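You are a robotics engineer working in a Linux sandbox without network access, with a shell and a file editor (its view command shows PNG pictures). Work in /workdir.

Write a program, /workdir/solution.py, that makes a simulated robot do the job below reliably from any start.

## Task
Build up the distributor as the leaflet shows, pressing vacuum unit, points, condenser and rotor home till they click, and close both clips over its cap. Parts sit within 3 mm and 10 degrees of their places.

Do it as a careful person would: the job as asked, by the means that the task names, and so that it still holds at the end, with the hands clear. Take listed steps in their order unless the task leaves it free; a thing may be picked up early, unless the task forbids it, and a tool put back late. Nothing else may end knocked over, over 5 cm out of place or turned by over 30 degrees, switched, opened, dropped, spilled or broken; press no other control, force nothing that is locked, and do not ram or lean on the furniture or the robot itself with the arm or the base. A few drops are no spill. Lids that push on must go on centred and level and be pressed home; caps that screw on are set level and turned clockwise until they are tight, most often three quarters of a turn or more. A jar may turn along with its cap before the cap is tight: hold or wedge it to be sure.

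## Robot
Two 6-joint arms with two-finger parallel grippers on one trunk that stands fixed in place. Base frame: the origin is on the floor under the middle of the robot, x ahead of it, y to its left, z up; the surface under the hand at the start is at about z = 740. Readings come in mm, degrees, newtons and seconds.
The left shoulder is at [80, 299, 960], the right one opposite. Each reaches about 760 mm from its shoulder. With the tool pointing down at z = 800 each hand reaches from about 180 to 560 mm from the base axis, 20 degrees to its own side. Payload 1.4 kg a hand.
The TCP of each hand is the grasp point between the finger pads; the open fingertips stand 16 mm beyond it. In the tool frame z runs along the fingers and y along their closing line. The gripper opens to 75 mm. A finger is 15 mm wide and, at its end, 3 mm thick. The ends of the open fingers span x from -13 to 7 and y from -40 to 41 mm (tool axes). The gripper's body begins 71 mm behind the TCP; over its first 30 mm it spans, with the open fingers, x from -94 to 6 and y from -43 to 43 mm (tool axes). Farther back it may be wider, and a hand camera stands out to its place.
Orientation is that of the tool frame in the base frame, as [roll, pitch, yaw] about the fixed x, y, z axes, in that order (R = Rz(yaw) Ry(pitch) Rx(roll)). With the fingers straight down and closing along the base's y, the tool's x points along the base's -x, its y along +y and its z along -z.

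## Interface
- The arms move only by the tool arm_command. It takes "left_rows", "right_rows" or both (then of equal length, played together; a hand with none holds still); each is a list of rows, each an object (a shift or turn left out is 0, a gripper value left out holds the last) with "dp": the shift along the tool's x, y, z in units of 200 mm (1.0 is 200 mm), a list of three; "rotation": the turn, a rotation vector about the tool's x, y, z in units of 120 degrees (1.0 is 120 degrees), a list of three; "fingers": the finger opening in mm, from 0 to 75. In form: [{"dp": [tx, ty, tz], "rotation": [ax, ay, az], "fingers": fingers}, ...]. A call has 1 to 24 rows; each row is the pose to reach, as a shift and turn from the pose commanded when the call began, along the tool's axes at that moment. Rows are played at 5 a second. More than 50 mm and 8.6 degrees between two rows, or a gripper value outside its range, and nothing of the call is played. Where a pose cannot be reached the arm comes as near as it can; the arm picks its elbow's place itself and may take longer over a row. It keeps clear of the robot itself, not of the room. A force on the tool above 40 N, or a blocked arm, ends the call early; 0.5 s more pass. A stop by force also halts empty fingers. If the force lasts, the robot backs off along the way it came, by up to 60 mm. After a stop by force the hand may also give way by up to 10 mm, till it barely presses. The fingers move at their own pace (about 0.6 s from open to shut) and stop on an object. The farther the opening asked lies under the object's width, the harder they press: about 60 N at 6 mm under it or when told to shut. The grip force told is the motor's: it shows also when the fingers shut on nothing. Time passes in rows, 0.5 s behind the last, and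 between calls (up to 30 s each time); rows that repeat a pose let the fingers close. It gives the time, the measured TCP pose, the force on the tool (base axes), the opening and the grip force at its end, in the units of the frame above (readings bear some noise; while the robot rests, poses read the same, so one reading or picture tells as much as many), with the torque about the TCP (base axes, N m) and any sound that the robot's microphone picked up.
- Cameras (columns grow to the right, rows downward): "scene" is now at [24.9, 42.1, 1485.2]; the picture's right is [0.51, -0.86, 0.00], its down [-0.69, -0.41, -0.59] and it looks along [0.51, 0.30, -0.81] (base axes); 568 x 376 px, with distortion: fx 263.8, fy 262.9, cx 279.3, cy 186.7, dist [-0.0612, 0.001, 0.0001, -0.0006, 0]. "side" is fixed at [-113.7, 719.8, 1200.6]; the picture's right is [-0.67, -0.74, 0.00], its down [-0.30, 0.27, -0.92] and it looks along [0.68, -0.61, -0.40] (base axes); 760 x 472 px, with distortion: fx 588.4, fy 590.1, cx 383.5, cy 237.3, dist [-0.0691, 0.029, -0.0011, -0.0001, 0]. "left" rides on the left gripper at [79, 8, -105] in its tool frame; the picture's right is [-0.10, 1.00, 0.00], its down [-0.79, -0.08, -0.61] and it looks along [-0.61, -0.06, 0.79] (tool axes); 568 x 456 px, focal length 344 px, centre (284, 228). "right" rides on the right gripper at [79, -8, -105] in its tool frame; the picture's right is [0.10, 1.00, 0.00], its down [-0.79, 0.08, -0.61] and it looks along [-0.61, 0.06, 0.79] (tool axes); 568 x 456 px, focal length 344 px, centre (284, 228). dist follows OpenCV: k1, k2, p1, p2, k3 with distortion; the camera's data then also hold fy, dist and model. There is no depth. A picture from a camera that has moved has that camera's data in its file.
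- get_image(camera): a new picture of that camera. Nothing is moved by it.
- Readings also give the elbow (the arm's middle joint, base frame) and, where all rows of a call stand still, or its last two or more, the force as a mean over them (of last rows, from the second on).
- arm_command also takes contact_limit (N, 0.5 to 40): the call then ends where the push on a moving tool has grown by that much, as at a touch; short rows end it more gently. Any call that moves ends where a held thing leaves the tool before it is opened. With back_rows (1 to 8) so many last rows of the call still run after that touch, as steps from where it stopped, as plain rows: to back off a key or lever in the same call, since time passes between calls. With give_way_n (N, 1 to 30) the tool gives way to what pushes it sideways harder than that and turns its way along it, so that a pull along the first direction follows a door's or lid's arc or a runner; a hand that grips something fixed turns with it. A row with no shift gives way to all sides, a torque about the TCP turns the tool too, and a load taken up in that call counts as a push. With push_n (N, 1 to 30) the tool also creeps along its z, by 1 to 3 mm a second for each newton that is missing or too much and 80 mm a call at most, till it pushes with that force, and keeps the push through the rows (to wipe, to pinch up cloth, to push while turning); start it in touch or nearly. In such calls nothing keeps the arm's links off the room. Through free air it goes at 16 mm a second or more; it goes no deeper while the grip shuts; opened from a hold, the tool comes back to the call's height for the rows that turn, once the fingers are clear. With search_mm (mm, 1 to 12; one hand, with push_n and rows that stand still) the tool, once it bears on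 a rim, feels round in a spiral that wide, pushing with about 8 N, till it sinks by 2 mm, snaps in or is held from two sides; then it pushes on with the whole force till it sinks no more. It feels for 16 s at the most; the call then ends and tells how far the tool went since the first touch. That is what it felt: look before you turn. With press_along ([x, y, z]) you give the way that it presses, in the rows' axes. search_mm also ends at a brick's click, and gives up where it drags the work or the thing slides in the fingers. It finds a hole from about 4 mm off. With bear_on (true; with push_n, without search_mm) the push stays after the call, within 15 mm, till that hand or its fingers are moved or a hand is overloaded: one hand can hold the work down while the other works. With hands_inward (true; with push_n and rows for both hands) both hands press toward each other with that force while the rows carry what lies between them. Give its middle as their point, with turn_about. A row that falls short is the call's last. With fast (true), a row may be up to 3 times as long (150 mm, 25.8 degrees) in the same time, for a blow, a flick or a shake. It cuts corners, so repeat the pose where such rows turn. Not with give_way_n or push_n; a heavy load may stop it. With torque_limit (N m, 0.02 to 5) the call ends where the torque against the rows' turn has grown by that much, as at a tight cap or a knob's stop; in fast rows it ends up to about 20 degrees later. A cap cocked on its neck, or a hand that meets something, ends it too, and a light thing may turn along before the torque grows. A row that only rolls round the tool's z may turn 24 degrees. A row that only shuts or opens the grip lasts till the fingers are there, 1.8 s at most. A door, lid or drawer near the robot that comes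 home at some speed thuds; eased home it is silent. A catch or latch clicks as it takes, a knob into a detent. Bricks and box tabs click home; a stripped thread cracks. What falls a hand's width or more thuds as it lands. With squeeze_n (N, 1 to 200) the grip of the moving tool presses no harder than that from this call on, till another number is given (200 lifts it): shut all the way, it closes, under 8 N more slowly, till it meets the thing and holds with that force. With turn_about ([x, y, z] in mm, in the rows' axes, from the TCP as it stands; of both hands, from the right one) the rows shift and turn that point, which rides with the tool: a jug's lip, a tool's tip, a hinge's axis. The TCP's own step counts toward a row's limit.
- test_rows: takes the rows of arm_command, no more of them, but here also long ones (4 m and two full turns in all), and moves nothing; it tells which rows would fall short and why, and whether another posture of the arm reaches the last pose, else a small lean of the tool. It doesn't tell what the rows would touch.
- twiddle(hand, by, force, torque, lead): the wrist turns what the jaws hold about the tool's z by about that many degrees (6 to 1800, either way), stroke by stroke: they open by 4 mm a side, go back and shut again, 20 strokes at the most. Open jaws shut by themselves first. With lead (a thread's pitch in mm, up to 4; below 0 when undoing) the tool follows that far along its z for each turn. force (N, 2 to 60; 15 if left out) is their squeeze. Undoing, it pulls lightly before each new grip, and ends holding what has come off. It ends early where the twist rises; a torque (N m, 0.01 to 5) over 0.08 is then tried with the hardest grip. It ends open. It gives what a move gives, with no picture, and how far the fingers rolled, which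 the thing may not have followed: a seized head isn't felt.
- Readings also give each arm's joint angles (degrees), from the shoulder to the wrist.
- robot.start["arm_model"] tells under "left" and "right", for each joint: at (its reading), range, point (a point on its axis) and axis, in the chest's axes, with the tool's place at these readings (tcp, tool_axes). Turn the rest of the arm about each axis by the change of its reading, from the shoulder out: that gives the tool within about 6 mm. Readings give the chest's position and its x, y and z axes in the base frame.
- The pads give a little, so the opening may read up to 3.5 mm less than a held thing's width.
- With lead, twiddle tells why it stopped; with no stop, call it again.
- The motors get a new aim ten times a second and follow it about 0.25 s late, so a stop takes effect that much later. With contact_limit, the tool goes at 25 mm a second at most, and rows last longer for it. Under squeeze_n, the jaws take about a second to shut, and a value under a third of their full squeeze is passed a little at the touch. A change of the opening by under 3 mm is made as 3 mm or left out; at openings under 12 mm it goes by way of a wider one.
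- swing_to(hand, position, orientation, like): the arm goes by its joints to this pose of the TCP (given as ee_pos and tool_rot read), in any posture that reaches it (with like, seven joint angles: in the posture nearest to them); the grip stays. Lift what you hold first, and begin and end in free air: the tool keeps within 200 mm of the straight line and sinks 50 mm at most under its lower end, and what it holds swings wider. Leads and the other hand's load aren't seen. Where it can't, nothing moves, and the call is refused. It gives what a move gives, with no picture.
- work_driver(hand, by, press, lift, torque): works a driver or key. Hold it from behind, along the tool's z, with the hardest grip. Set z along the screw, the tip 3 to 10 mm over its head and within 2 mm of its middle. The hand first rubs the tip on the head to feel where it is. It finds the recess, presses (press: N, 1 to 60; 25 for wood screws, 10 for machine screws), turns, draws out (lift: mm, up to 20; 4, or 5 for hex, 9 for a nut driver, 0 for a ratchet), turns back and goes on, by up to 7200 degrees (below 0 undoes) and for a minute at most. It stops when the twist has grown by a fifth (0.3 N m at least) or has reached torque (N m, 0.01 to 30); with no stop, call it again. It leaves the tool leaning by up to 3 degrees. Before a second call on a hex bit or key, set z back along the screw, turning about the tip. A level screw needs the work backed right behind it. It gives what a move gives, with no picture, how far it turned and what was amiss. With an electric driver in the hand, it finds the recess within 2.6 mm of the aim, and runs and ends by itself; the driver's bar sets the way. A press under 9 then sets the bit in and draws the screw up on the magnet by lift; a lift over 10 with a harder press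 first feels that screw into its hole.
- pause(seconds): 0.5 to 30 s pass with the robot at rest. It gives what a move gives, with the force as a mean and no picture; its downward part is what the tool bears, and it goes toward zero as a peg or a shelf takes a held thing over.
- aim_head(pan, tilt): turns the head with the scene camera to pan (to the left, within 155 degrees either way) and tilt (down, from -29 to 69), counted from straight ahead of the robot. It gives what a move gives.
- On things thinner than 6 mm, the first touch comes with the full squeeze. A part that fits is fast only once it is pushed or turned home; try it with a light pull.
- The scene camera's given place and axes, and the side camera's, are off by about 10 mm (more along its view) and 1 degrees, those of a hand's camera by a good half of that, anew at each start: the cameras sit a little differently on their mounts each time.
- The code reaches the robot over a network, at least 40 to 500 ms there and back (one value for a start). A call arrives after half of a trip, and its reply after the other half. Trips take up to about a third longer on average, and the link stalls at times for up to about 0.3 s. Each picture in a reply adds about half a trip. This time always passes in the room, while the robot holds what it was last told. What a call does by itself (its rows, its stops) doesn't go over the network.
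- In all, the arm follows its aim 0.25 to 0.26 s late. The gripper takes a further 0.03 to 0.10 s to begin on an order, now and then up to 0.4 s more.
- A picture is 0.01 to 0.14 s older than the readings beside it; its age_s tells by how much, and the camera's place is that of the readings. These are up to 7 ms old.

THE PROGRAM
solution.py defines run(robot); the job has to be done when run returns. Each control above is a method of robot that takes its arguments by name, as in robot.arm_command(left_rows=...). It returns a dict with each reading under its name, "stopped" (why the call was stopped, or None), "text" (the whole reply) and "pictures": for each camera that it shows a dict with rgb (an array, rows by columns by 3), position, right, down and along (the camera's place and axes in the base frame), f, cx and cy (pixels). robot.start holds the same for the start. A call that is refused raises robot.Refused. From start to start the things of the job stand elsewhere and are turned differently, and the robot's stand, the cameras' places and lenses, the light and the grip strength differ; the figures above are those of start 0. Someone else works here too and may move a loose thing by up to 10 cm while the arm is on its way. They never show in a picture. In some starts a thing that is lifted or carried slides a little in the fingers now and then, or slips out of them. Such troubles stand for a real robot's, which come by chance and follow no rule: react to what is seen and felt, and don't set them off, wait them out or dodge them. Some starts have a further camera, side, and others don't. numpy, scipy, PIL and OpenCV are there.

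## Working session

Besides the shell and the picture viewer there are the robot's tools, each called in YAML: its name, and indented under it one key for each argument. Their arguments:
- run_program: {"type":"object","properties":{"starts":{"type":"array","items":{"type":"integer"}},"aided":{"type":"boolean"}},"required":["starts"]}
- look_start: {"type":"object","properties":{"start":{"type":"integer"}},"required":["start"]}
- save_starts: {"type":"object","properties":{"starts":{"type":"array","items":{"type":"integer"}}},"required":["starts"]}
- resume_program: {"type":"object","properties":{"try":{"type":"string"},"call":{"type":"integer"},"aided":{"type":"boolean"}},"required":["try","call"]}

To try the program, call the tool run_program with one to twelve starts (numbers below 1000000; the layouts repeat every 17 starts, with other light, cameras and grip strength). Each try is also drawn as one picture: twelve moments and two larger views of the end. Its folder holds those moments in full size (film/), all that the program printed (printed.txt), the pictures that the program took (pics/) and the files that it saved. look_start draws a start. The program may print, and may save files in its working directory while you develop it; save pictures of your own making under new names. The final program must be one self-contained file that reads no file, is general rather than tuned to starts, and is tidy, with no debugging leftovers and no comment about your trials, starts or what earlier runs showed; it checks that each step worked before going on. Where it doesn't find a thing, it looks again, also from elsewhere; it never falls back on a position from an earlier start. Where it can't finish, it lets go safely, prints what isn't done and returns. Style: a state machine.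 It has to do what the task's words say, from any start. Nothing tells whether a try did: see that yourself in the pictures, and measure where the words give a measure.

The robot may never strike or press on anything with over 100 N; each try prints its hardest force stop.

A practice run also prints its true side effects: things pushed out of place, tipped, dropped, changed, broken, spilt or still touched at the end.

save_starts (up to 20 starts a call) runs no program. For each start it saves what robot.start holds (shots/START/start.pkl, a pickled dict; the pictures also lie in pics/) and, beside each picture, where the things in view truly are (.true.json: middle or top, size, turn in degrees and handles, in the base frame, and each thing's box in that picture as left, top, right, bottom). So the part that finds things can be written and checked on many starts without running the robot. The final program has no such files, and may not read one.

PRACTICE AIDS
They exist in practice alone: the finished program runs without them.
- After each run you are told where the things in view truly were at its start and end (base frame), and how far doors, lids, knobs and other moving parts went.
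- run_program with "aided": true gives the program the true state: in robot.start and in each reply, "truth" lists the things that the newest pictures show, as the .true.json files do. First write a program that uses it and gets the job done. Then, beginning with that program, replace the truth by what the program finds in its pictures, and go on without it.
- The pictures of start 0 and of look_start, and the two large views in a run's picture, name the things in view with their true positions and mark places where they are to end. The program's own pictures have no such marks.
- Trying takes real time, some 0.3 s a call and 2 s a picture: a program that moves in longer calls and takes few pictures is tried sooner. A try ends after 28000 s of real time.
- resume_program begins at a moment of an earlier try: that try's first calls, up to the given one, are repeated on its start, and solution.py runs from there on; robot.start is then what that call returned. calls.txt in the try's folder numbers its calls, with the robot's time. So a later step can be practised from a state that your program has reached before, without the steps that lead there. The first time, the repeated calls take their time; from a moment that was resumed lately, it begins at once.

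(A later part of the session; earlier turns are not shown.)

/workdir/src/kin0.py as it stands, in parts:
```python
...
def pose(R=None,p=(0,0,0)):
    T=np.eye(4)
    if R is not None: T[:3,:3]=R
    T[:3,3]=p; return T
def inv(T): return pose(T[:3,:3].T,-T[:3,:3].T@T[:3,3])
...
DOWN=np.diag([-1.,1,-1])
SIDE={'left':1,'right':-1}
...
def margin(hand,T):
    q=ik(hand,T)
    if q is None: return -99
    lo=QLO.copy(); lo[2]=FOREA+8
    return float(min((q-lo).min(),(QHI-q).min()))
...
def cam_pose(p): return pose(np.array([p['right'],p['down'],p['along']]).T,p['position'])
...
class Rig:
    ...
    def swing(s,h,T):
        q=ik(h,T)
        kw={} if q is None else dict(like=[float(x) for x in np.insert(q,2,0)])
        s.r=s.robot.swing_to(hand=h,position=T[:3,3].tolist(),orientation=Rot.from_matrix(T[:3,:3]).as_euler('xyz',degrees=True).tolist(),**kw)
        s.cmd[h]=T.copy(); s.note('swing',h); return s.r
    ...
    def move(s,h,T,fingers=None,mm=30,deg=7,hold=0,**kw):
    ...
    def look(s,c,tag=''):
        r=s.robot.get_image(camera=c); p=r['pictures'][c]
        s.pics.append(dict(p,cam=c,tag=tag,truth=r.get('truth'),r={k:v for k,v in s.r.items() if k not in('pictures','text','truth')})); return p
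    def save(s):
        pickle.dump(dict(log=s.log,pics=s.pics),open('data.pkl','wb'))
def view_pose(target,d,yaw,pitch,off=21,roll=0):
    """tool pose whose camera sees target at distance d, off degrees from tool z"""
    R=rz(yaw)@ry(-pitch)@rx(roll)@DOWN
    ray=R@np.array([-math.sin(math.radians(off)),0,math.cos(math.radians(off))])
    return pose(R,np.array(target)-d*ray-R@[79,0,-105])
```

View /workdir/v/a.png

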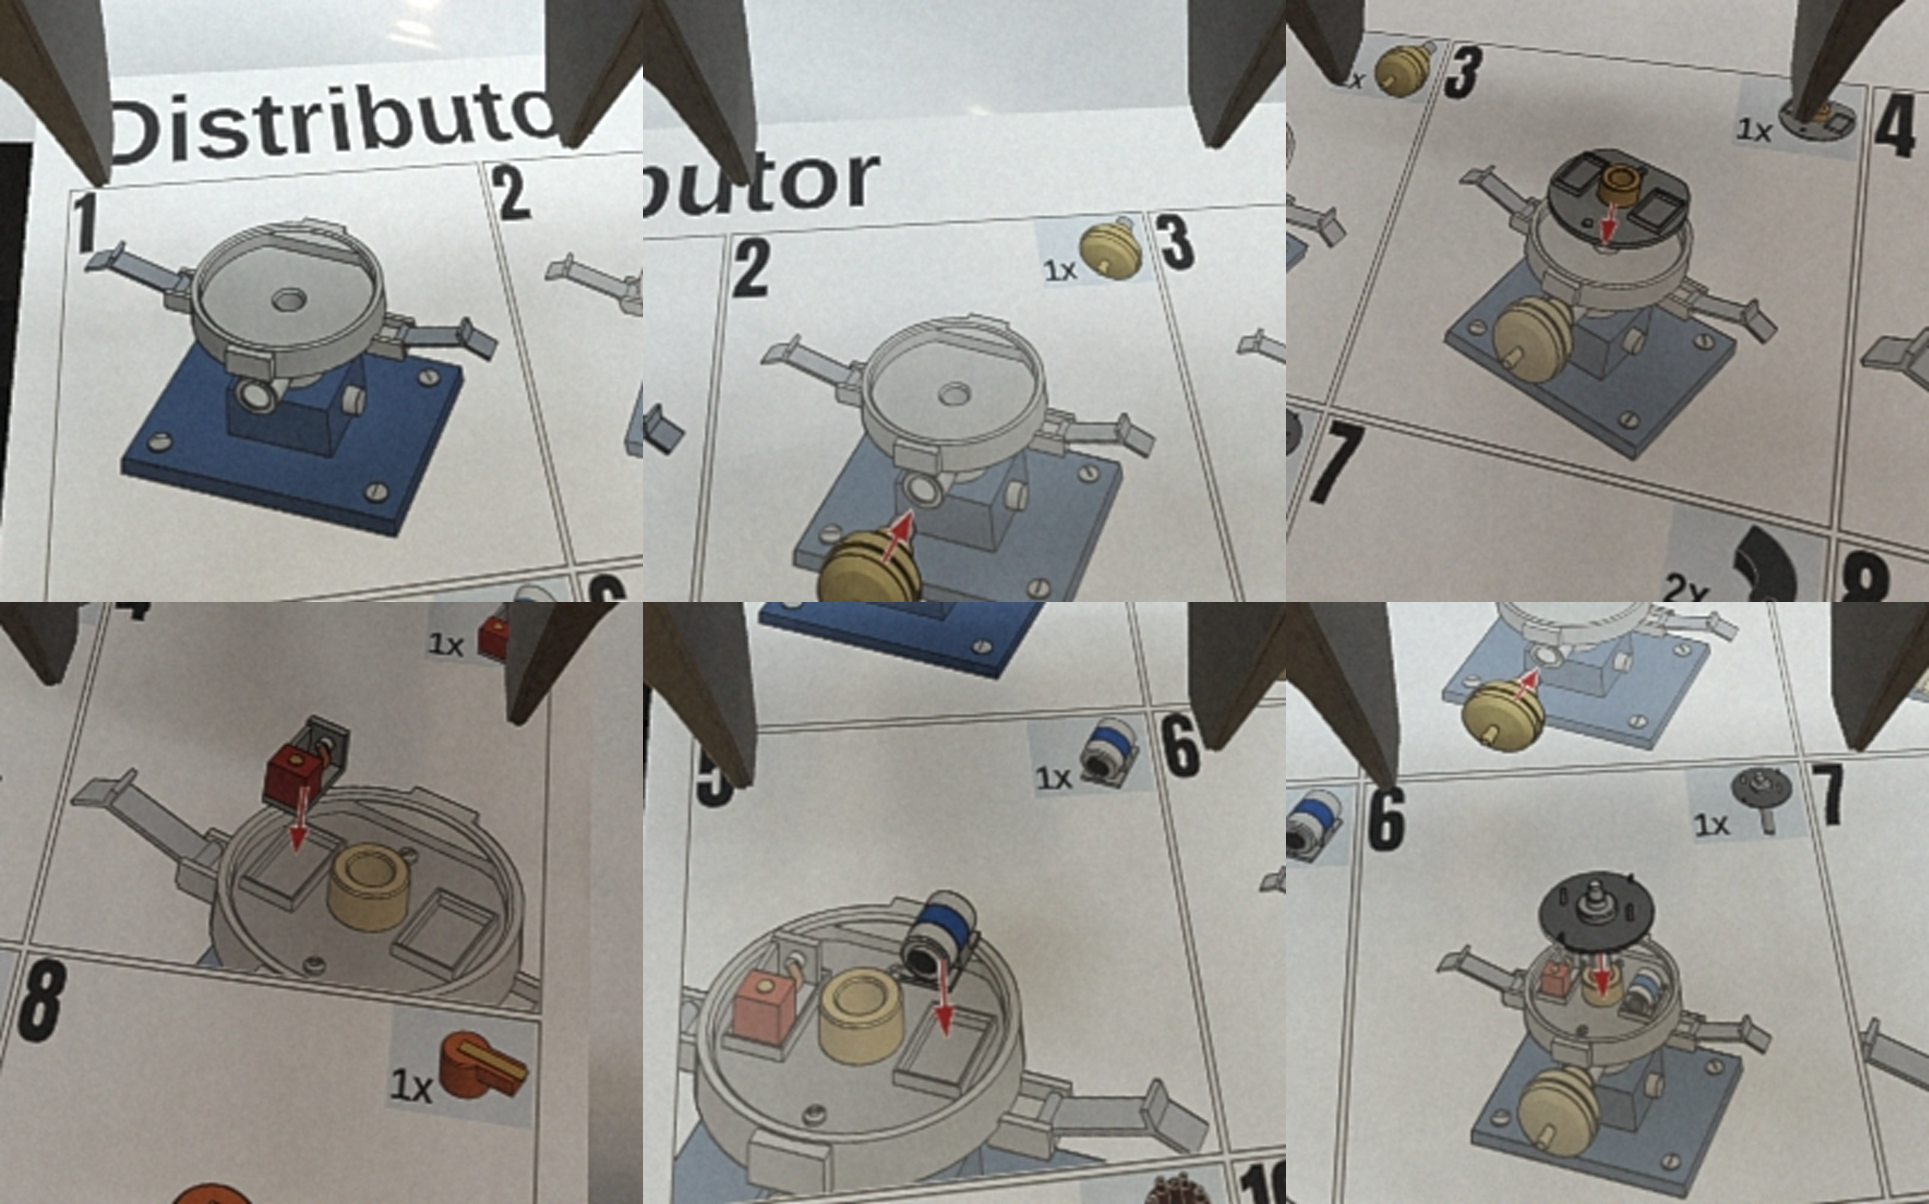

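View /workdir/v/b.png

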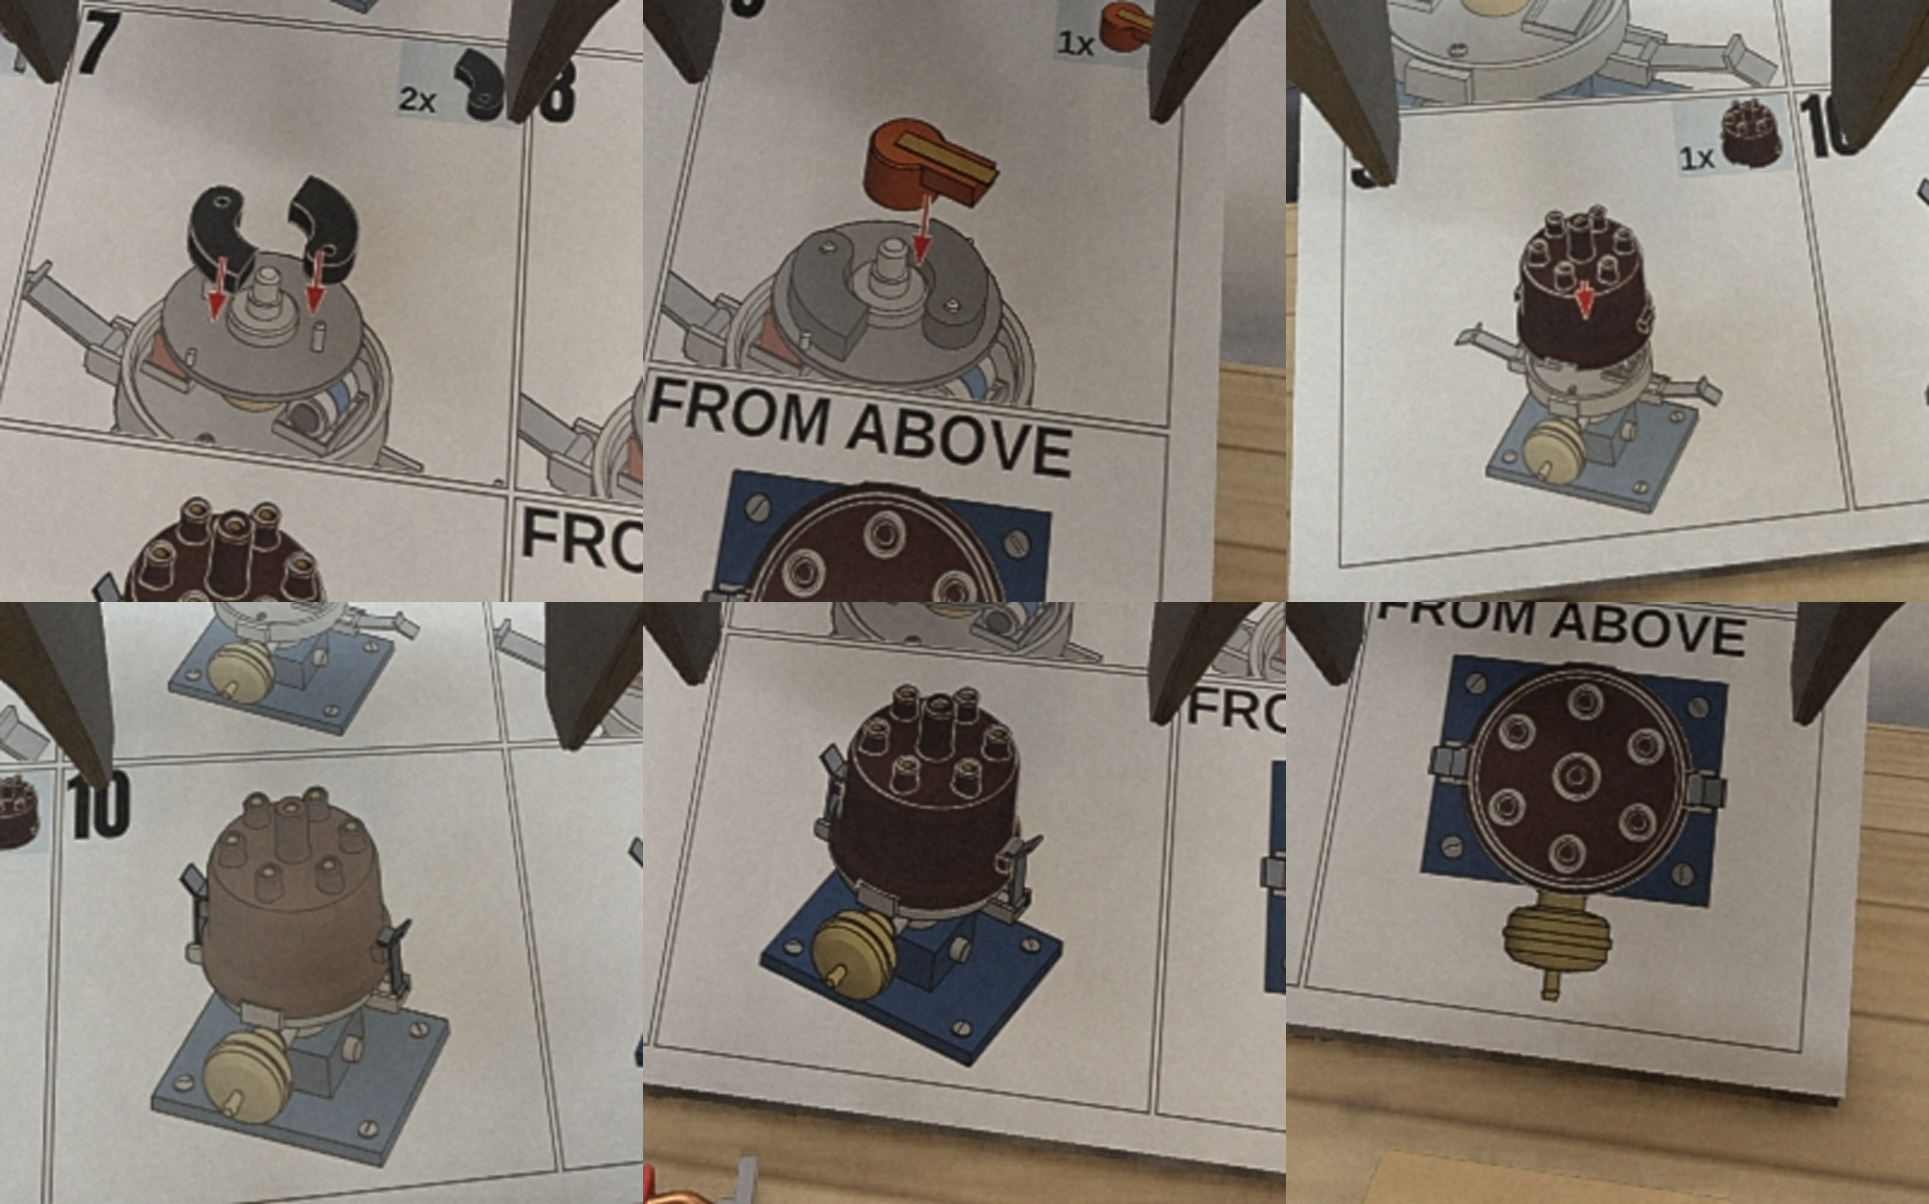

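```bash
cd /workdir; cat > exp/e2.py <<'E'
def run(robot):
    g=Rig(robot)
    park={h:pose(DOWN,(200,420*SIDE[h],980)) for h in SIDE}
    g.swing('left',park['left']); g.swing('right',park['right'])
    g.look('scene'); 
    tg={'left':[('plate',(269,271,749),770),('vac',(304,149,763),795),('cond',(554,244,748),770),('house',(413,-25,805),835),('shaft',(279,2,762),810)],
        'right':[('house',(413,-25,805),835),('shaft',(279,2,762),810),('w1',(287,-241,744),765),('w2',(305,-155,744),765),('cap',(474,-292,800),860),('points',(545,-34,747),770),('rotor',(499,-50,749),770)]}
    obst=[((413,-25),95,825),((474,-292),55,845),((279,2),50,800),((304,149),35,790)]
    def clear(T):
        pts=[(0,y,16) for y in(-42,42)]+[(x,y,-60) for x in(-94,-44,6) for y in(-85,0,85)]+[(x,y,-20) for x in(-40,6) for y in(-60,60)]+[(100,y,-95) for y in(-25,25)]
        for p in pts:
            w=(T@[*p,1])[:3]
            if w[2]<760: return False
            if w[0]>570+(w[2]-740)*0.5-15 and abs(w[1]+15)<230: return False
            for c,r,z in obst:
                if math.hypot(w[0]-c[0],w[1]-c[1])<r+15 and w[2]<z+12: return False
        return True
    for h in tg:
        for name,t,zmin in tg[h]:
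            az=math.degrees(math.atan2(t[1]-300*SIDE[h],t[0]-60))
            for dy,p in [(-100,-15),(-100,10),(-50,20),(-50,-15),(0,-20),(0,0),(0,30),(50,20),(50,-15),(100,10),(100,-15)]:
                ok=False
                for d in range(150 if name not in('house','cap') else 190,260,8):
                    T=view_pose(t,d,az+dy,p,off=22)
                    if margin(h,T)>5 and clear(T) and (T@[0,0,16,1])[2]>zmin: ok=True;break
                if not ok: print(name,dy,p,'none'); continue
                up=lambda T:pose(T[:3,:3],[*T[:2,3],max(T[2,3],900)])
                try:
                    if g.cmd[h][2,3]<899 and margin(h,up(g.cmd[h]))>0: g.move(h,up(g.cmd[h]),mm=45)
                    g.swing(h,up(T) if margin(h,up(T))>2 else T); g.move(h,T,hold=3); g.look(h,name)
                except robot.Refused as e: print('ref',name,e)
        g.move(h,up(g.cmd[h])); g.swing(h,park[h])
    g.save()
E
cat src/kin0.py exp/e2.py > solution.py
```

```text
(no output)
```

run_program:
  starts: [12]
  aided: true

```text
start 12: the program ran to its end; ended at 427 s after 407 calls; force stops 0; side effects: none; picture: runs/006_start12/film.png
truly, at the start (base frame, mm): breaker plate middle [269.0, 271.0, 749.0], turned -72.0 degrees; distributor shaft middle [279.0, 2.0, 762.0], turned 102.0 degrees; advance weight middle [287.0, -241.0, 744.0], turned 92.0 degrees; advance weight middle [305.0, -155.0, 744.0], turned 91.0 degrees; distributor cap middle [474.0, -292.0, 790.0], turned 168.0 degrees; vacuum unit middle [304.0, 149.0, 763.0], turned -118.0 degrees; breaker points middle [545.0, -34.0, 747.0], turned -167.0 degrees; condenser middle [554.0, 244.0, 748.0], turned 167.0 degrees; rotor middle [499.0, -50.0, 749.0], turned 125.0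 degrees; right spring clip middle [413.0, -106.0, 812.0], turned to 75.0 degrees (shut 0.0, open 75.0); left spring clip middle [413.0, 56.0, 812.0], turned to 75.0 degrees (shut 0.0, open 75.0); distributor leaflet middle [672.0, -15.0, 873.0], turned -90.0 degrees
truly, at the end (base frame, mm): breaker plate middle [269.0, 271.0, 749.0], turned -72.0 degrees; distributor shaft middle [279.0, 2.0, 762.0], turned 102.0 degrees; advance weight middle [287.0, -241.0, 744.0], turned 92.0 degrees; advance weight middle [305.0, -155.0, 744.0], turned 91.0 degrees; distributor cap middle [474.0, -292.0, 790.0], turned 168.0 degrees; vacuum unit middle [304.0, 149.0, 763.0], turned -118.0 degrees; breaker points middle [545.0, -34.0, 747.0], turned -167.0 degrees; condenser middle [554.0, 244.0, 748.0], turned 167.0 degrees; rotor middle [499.0, -50.0, 749.0], turned 125.0 degrees; jerky middle [308.0, 530.0, 750.0], turned 0.0 degrees; brass thrust washer middle [298.0, -635.0, 744.0], turned -90.0 degrees; smoked cheese middle [463.0, 530.0, 751.0], turned 0.0 degrees; green gift box inner wall middle [373.0, 644.0, 741.0], turned to -0.0 degrees (shut 90.0, open 0.0); green gift box left front ear middle [260.0, 704.0, 741.0], turned to -0.0 degrees (shut 90.0, open 0.0); green gift box wall top middle [373.0, 673.0, 741.0], turned to -0.0 degrees (shut 90.0, open 0.0); zinc anode middle [298.0, -710.0, 747.0], turned -90.0 degrees
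truly, parts that move: right spring clip turns from 0 (shut) to 75 (open) degrees: 75 at the start, 75 to 75 on the way, 75 at the end; left spring clip turns from 0 (shut) to 75 (open) degrees: 75 at the start, 75 to 75 on the way, 75 at the end; green gift box inner wall turns from 90 (shut) to 0 (open) degrees: -0 at the start, -0 to -0 on the way, -0 at the end; green gift box left front ear turns from 90 (shut) to 0 (open) degrees: -0 at the start, -0 to -0 on the way, -0 at the end; green gift box wall top turns from 90 (shut) to 0 (open) degrees: -0 at the start, -0 to -0 on the way, -0 at the end; green gift box front wall turns from 90 (shut) to 0 (open) degrees: -0 at the start, -0 to -0 on the way, -0 at the end
ref plate it found no way there; nothing moved
cond -50 -15 none
cond 0 -20 none
cond 0 0 none
cond 50 -15 none
house -50 -15 none
house 0 -20 none
house 0 0 none
house 50 -15 none
shaft 0 -20 none
house -50 -15 none
house 0 -20 none
house 50 -15 none
shaft 0 -20 none
cap -50 -15 none
cap 0 -20 none
cap 50 -15 none
points -100 -15 none
points -100 10 none
points -50 -15 none
points 0 -20 none
points 0 0 none
points 50 -15 none
points 100 10 none
points 100 -15 none
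rotor -100 10 none
rotor -50 -15 none
rotor 0 -20 none
rotor 0 0 none
rotor 50 -15 none
rotor 100 10 none
```

```bash
cd /workdir; ls runs/006_start12/pics | head; cat > crops.py <<'E'
import sys,pickle; sys.path.insert(0,'src')
from kin0 import *
d=pickle.load(open('runs/006_start12/data.pkl','rb'))
tg=dict(plate=((269,271,749),55),vac=((304,149,763),45),cond=((554,244,748),28),house=((413,-25,790),110),shaft=((279,2,762),62),w1=((287,-241,744),32),w2=((305,-155,744),32),cap=((474,-292,790),85),points=((545,-34,747),28),rotor=((499,-50,749),34))
def sheet(name,S,cols,sel=None):
    out=[]
    for i,p in enumerate(d['pics']):
        if p['tag']!=name or (sel and i not in sel): continue
        c,r=tg[name]; x=inv(cam_pose(p))@[*c,1]; u=344*x[:2]/x[2]+[284,228]; w=344*r/x[2]
        s=S/(2*w); M=np.array([[-s,0,S/2+s*u[0]],[0,-s,S/2+s*u[1]]])
        im=cv2.warpAffine(p['rgb'][:,:,::-1],M,(S,S),flags=cv2.INTER_CUBIC); cv2.putText(im,str(i),(3,15),0,.6,(0,255,255),2); out.append(im)
    while len(out)%cols: out.append(np.zeros_like(out[0]))
    return np.vstack([np.hstack(out[i:i+cols]) for i in range(0,len(out),cols)])
if __name__=='__main__':
    cv2.imwrite('v/a.png',sheet(sys.argv[1],int(sys.argv[2]),int(sys.argv[3]),[int(a) for a in sys.argv[4:]]))
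E
python3 crops.py house 400 4
```

```text
000_left.json
000_left.png
000_right.json
000_right.png
000_scene.json
000_scene.png
000_side.json
000_side.png
003_scene.json
003_scene.png
```

View /workdir/v/a.png

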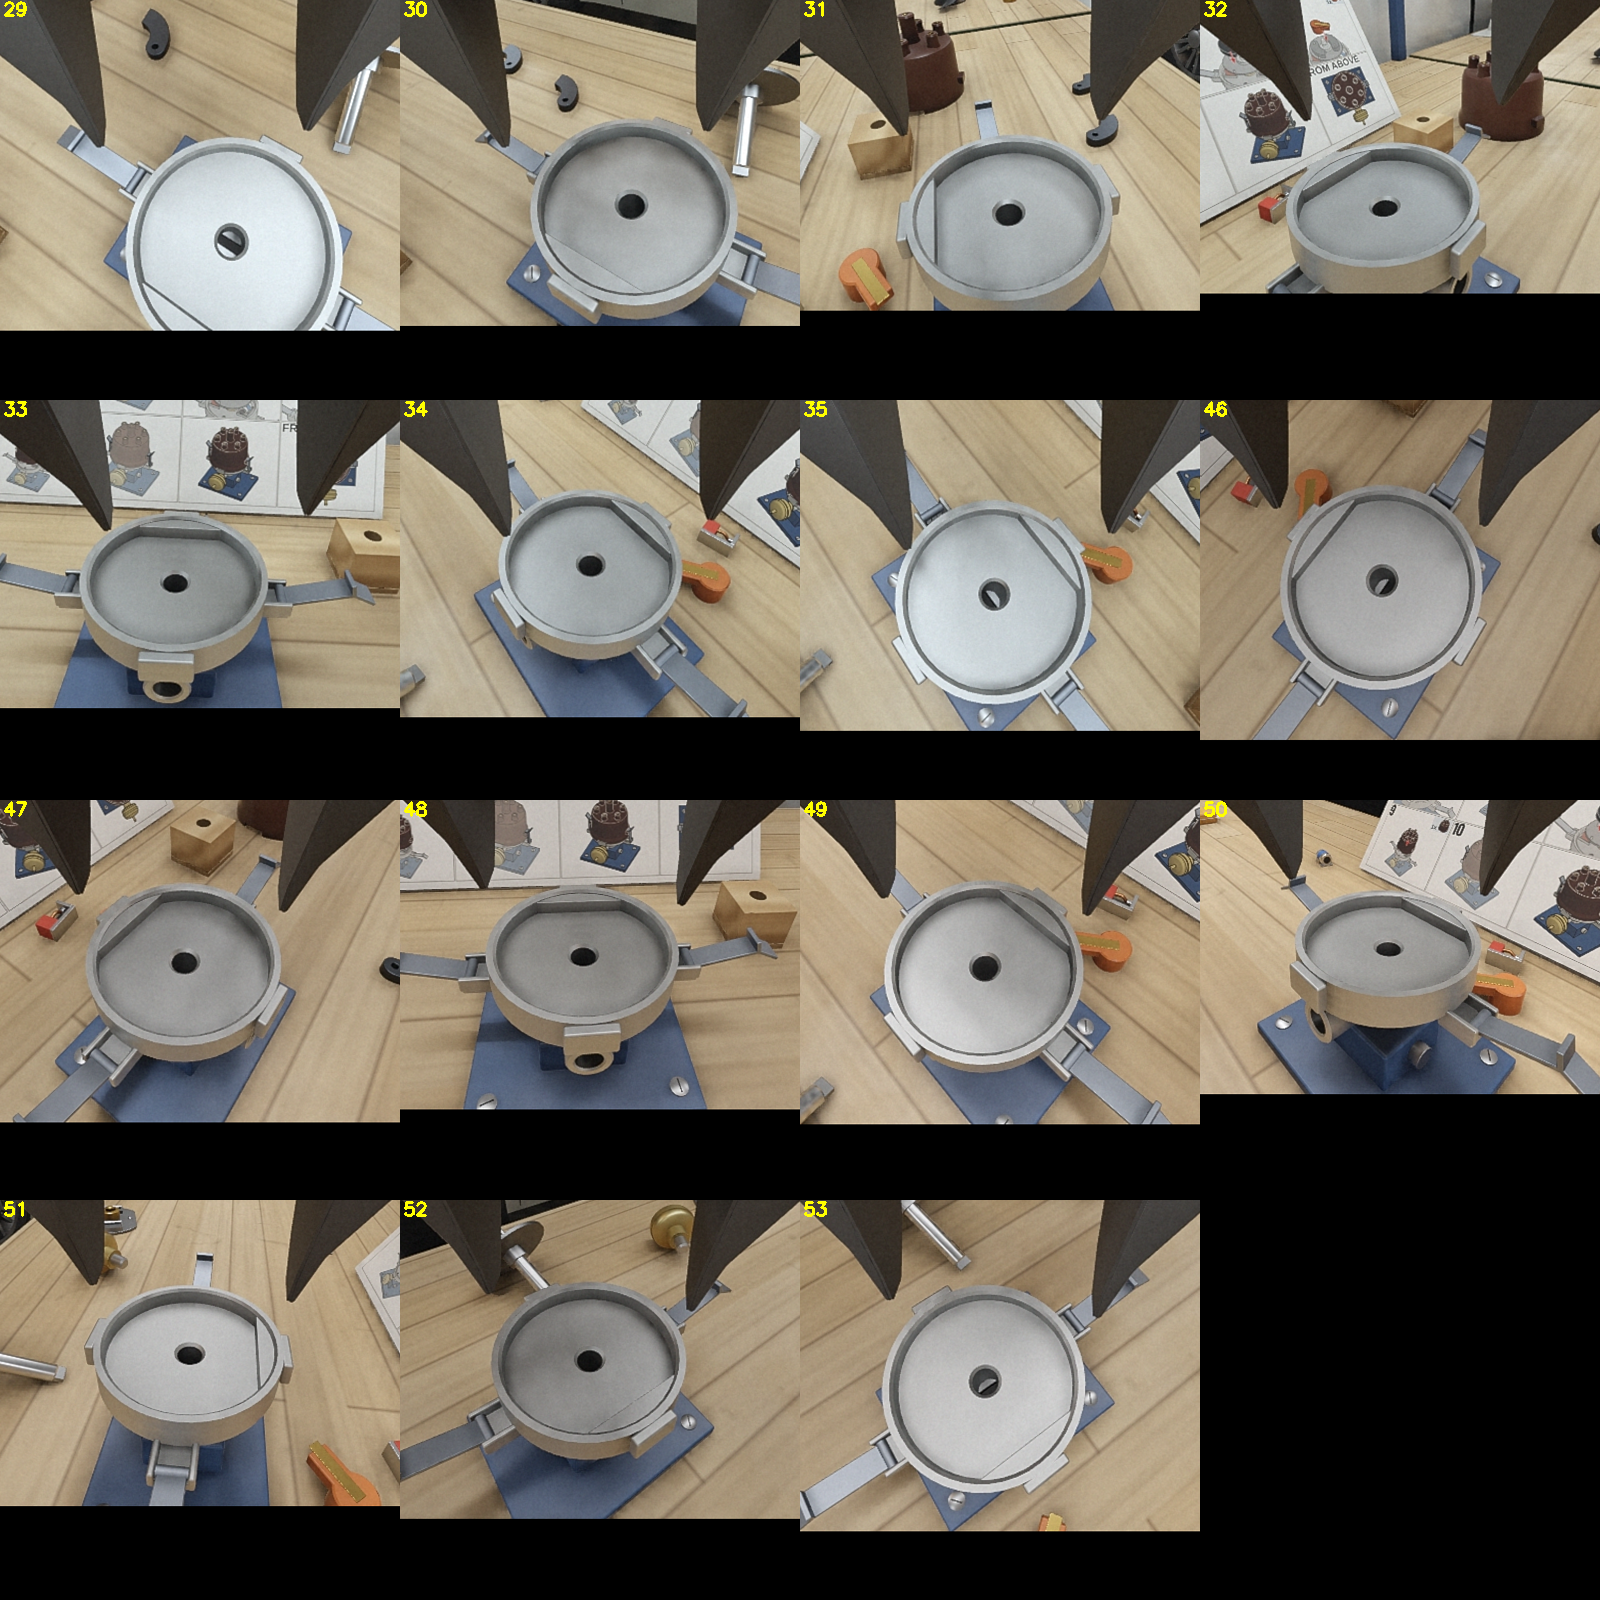

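```bash
cd /workdir; python3 - <<'E'
from crops import *
cv2.imwrite('v/a.png',sheet('shaft',330,5))
cv2.imwrite('v/b.png',np.vstack([sheet('plate',300,5),sheet('vac',300,5)]))
E
```

```text
(no output)
```

View /workdir/v/a.png

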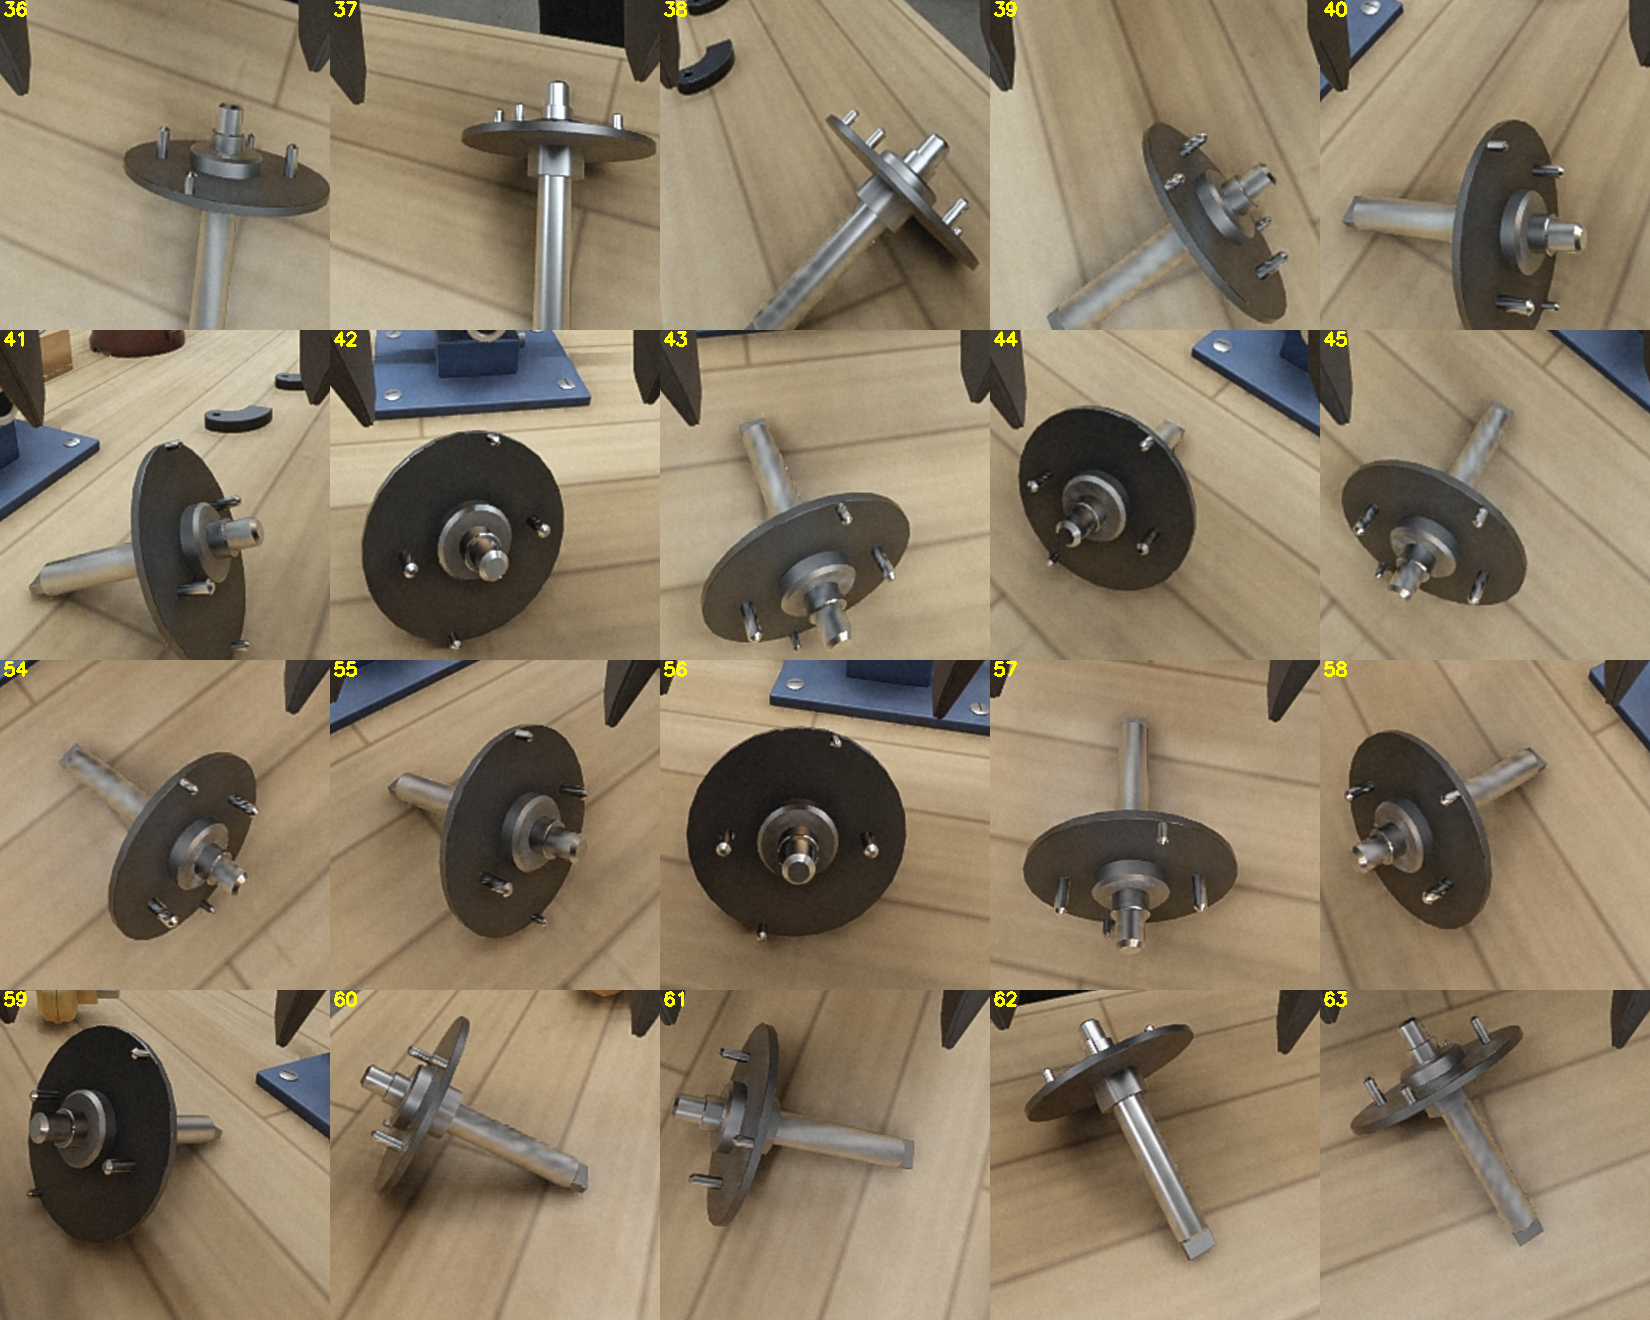

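View /workdir/v/b.png

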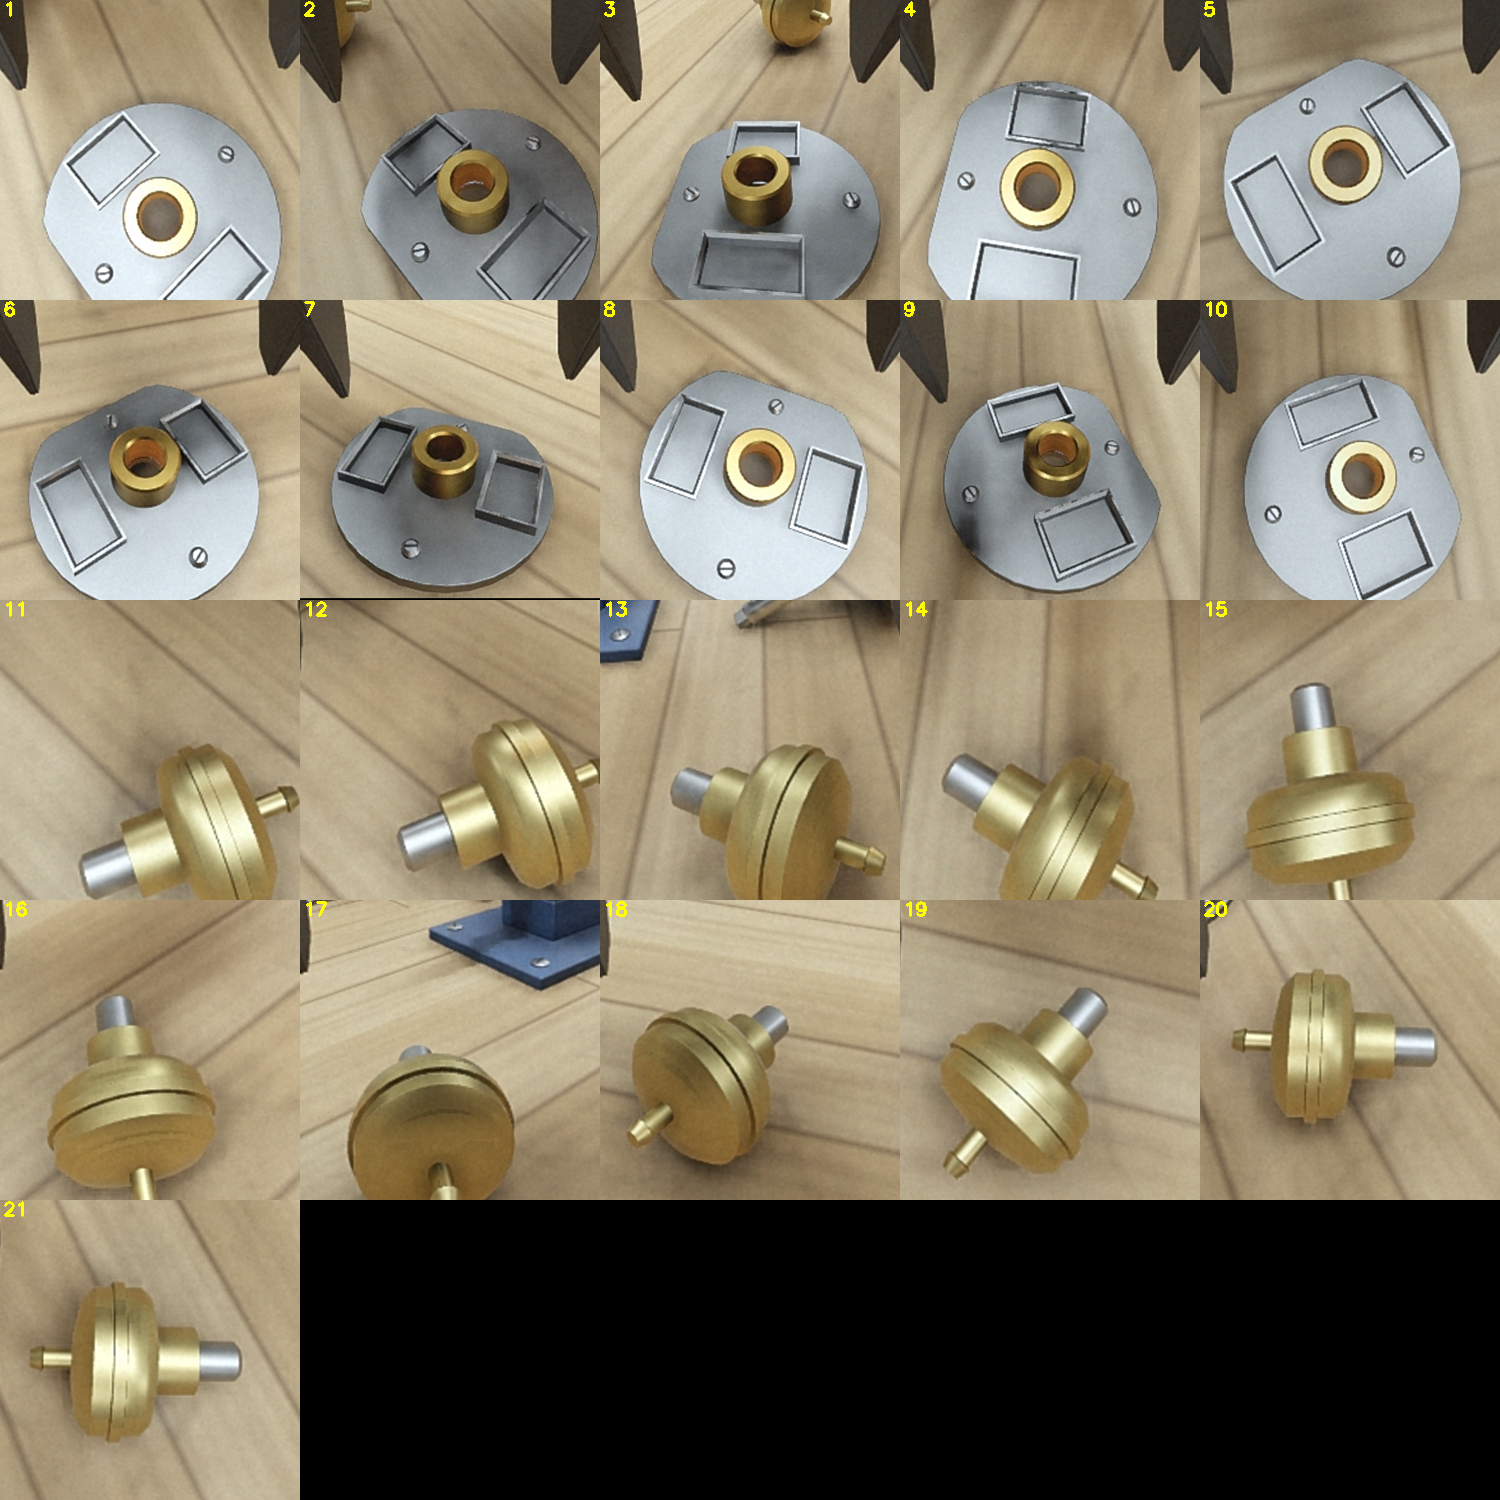

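```bash
cd /workdir; python3 - <<'E'
import crops
from crops import *
for k in('cond','points'): crops.tg[k]=(crops.tg[k][0],36)
cv2.imwrite('v/a.png',np.vstack([sheet('cond',320,5),sheet('points',320,5),sheet('rotor',320,5)]))
cv2.imwrite('v/b.png',np.vstack([sheet('cap',400,4),sheet('w1',266,6)[:266,:1596].repeat(1,1)[:, list(range(1596))+[0]*4]]))
E
```

```text
(no output)
```

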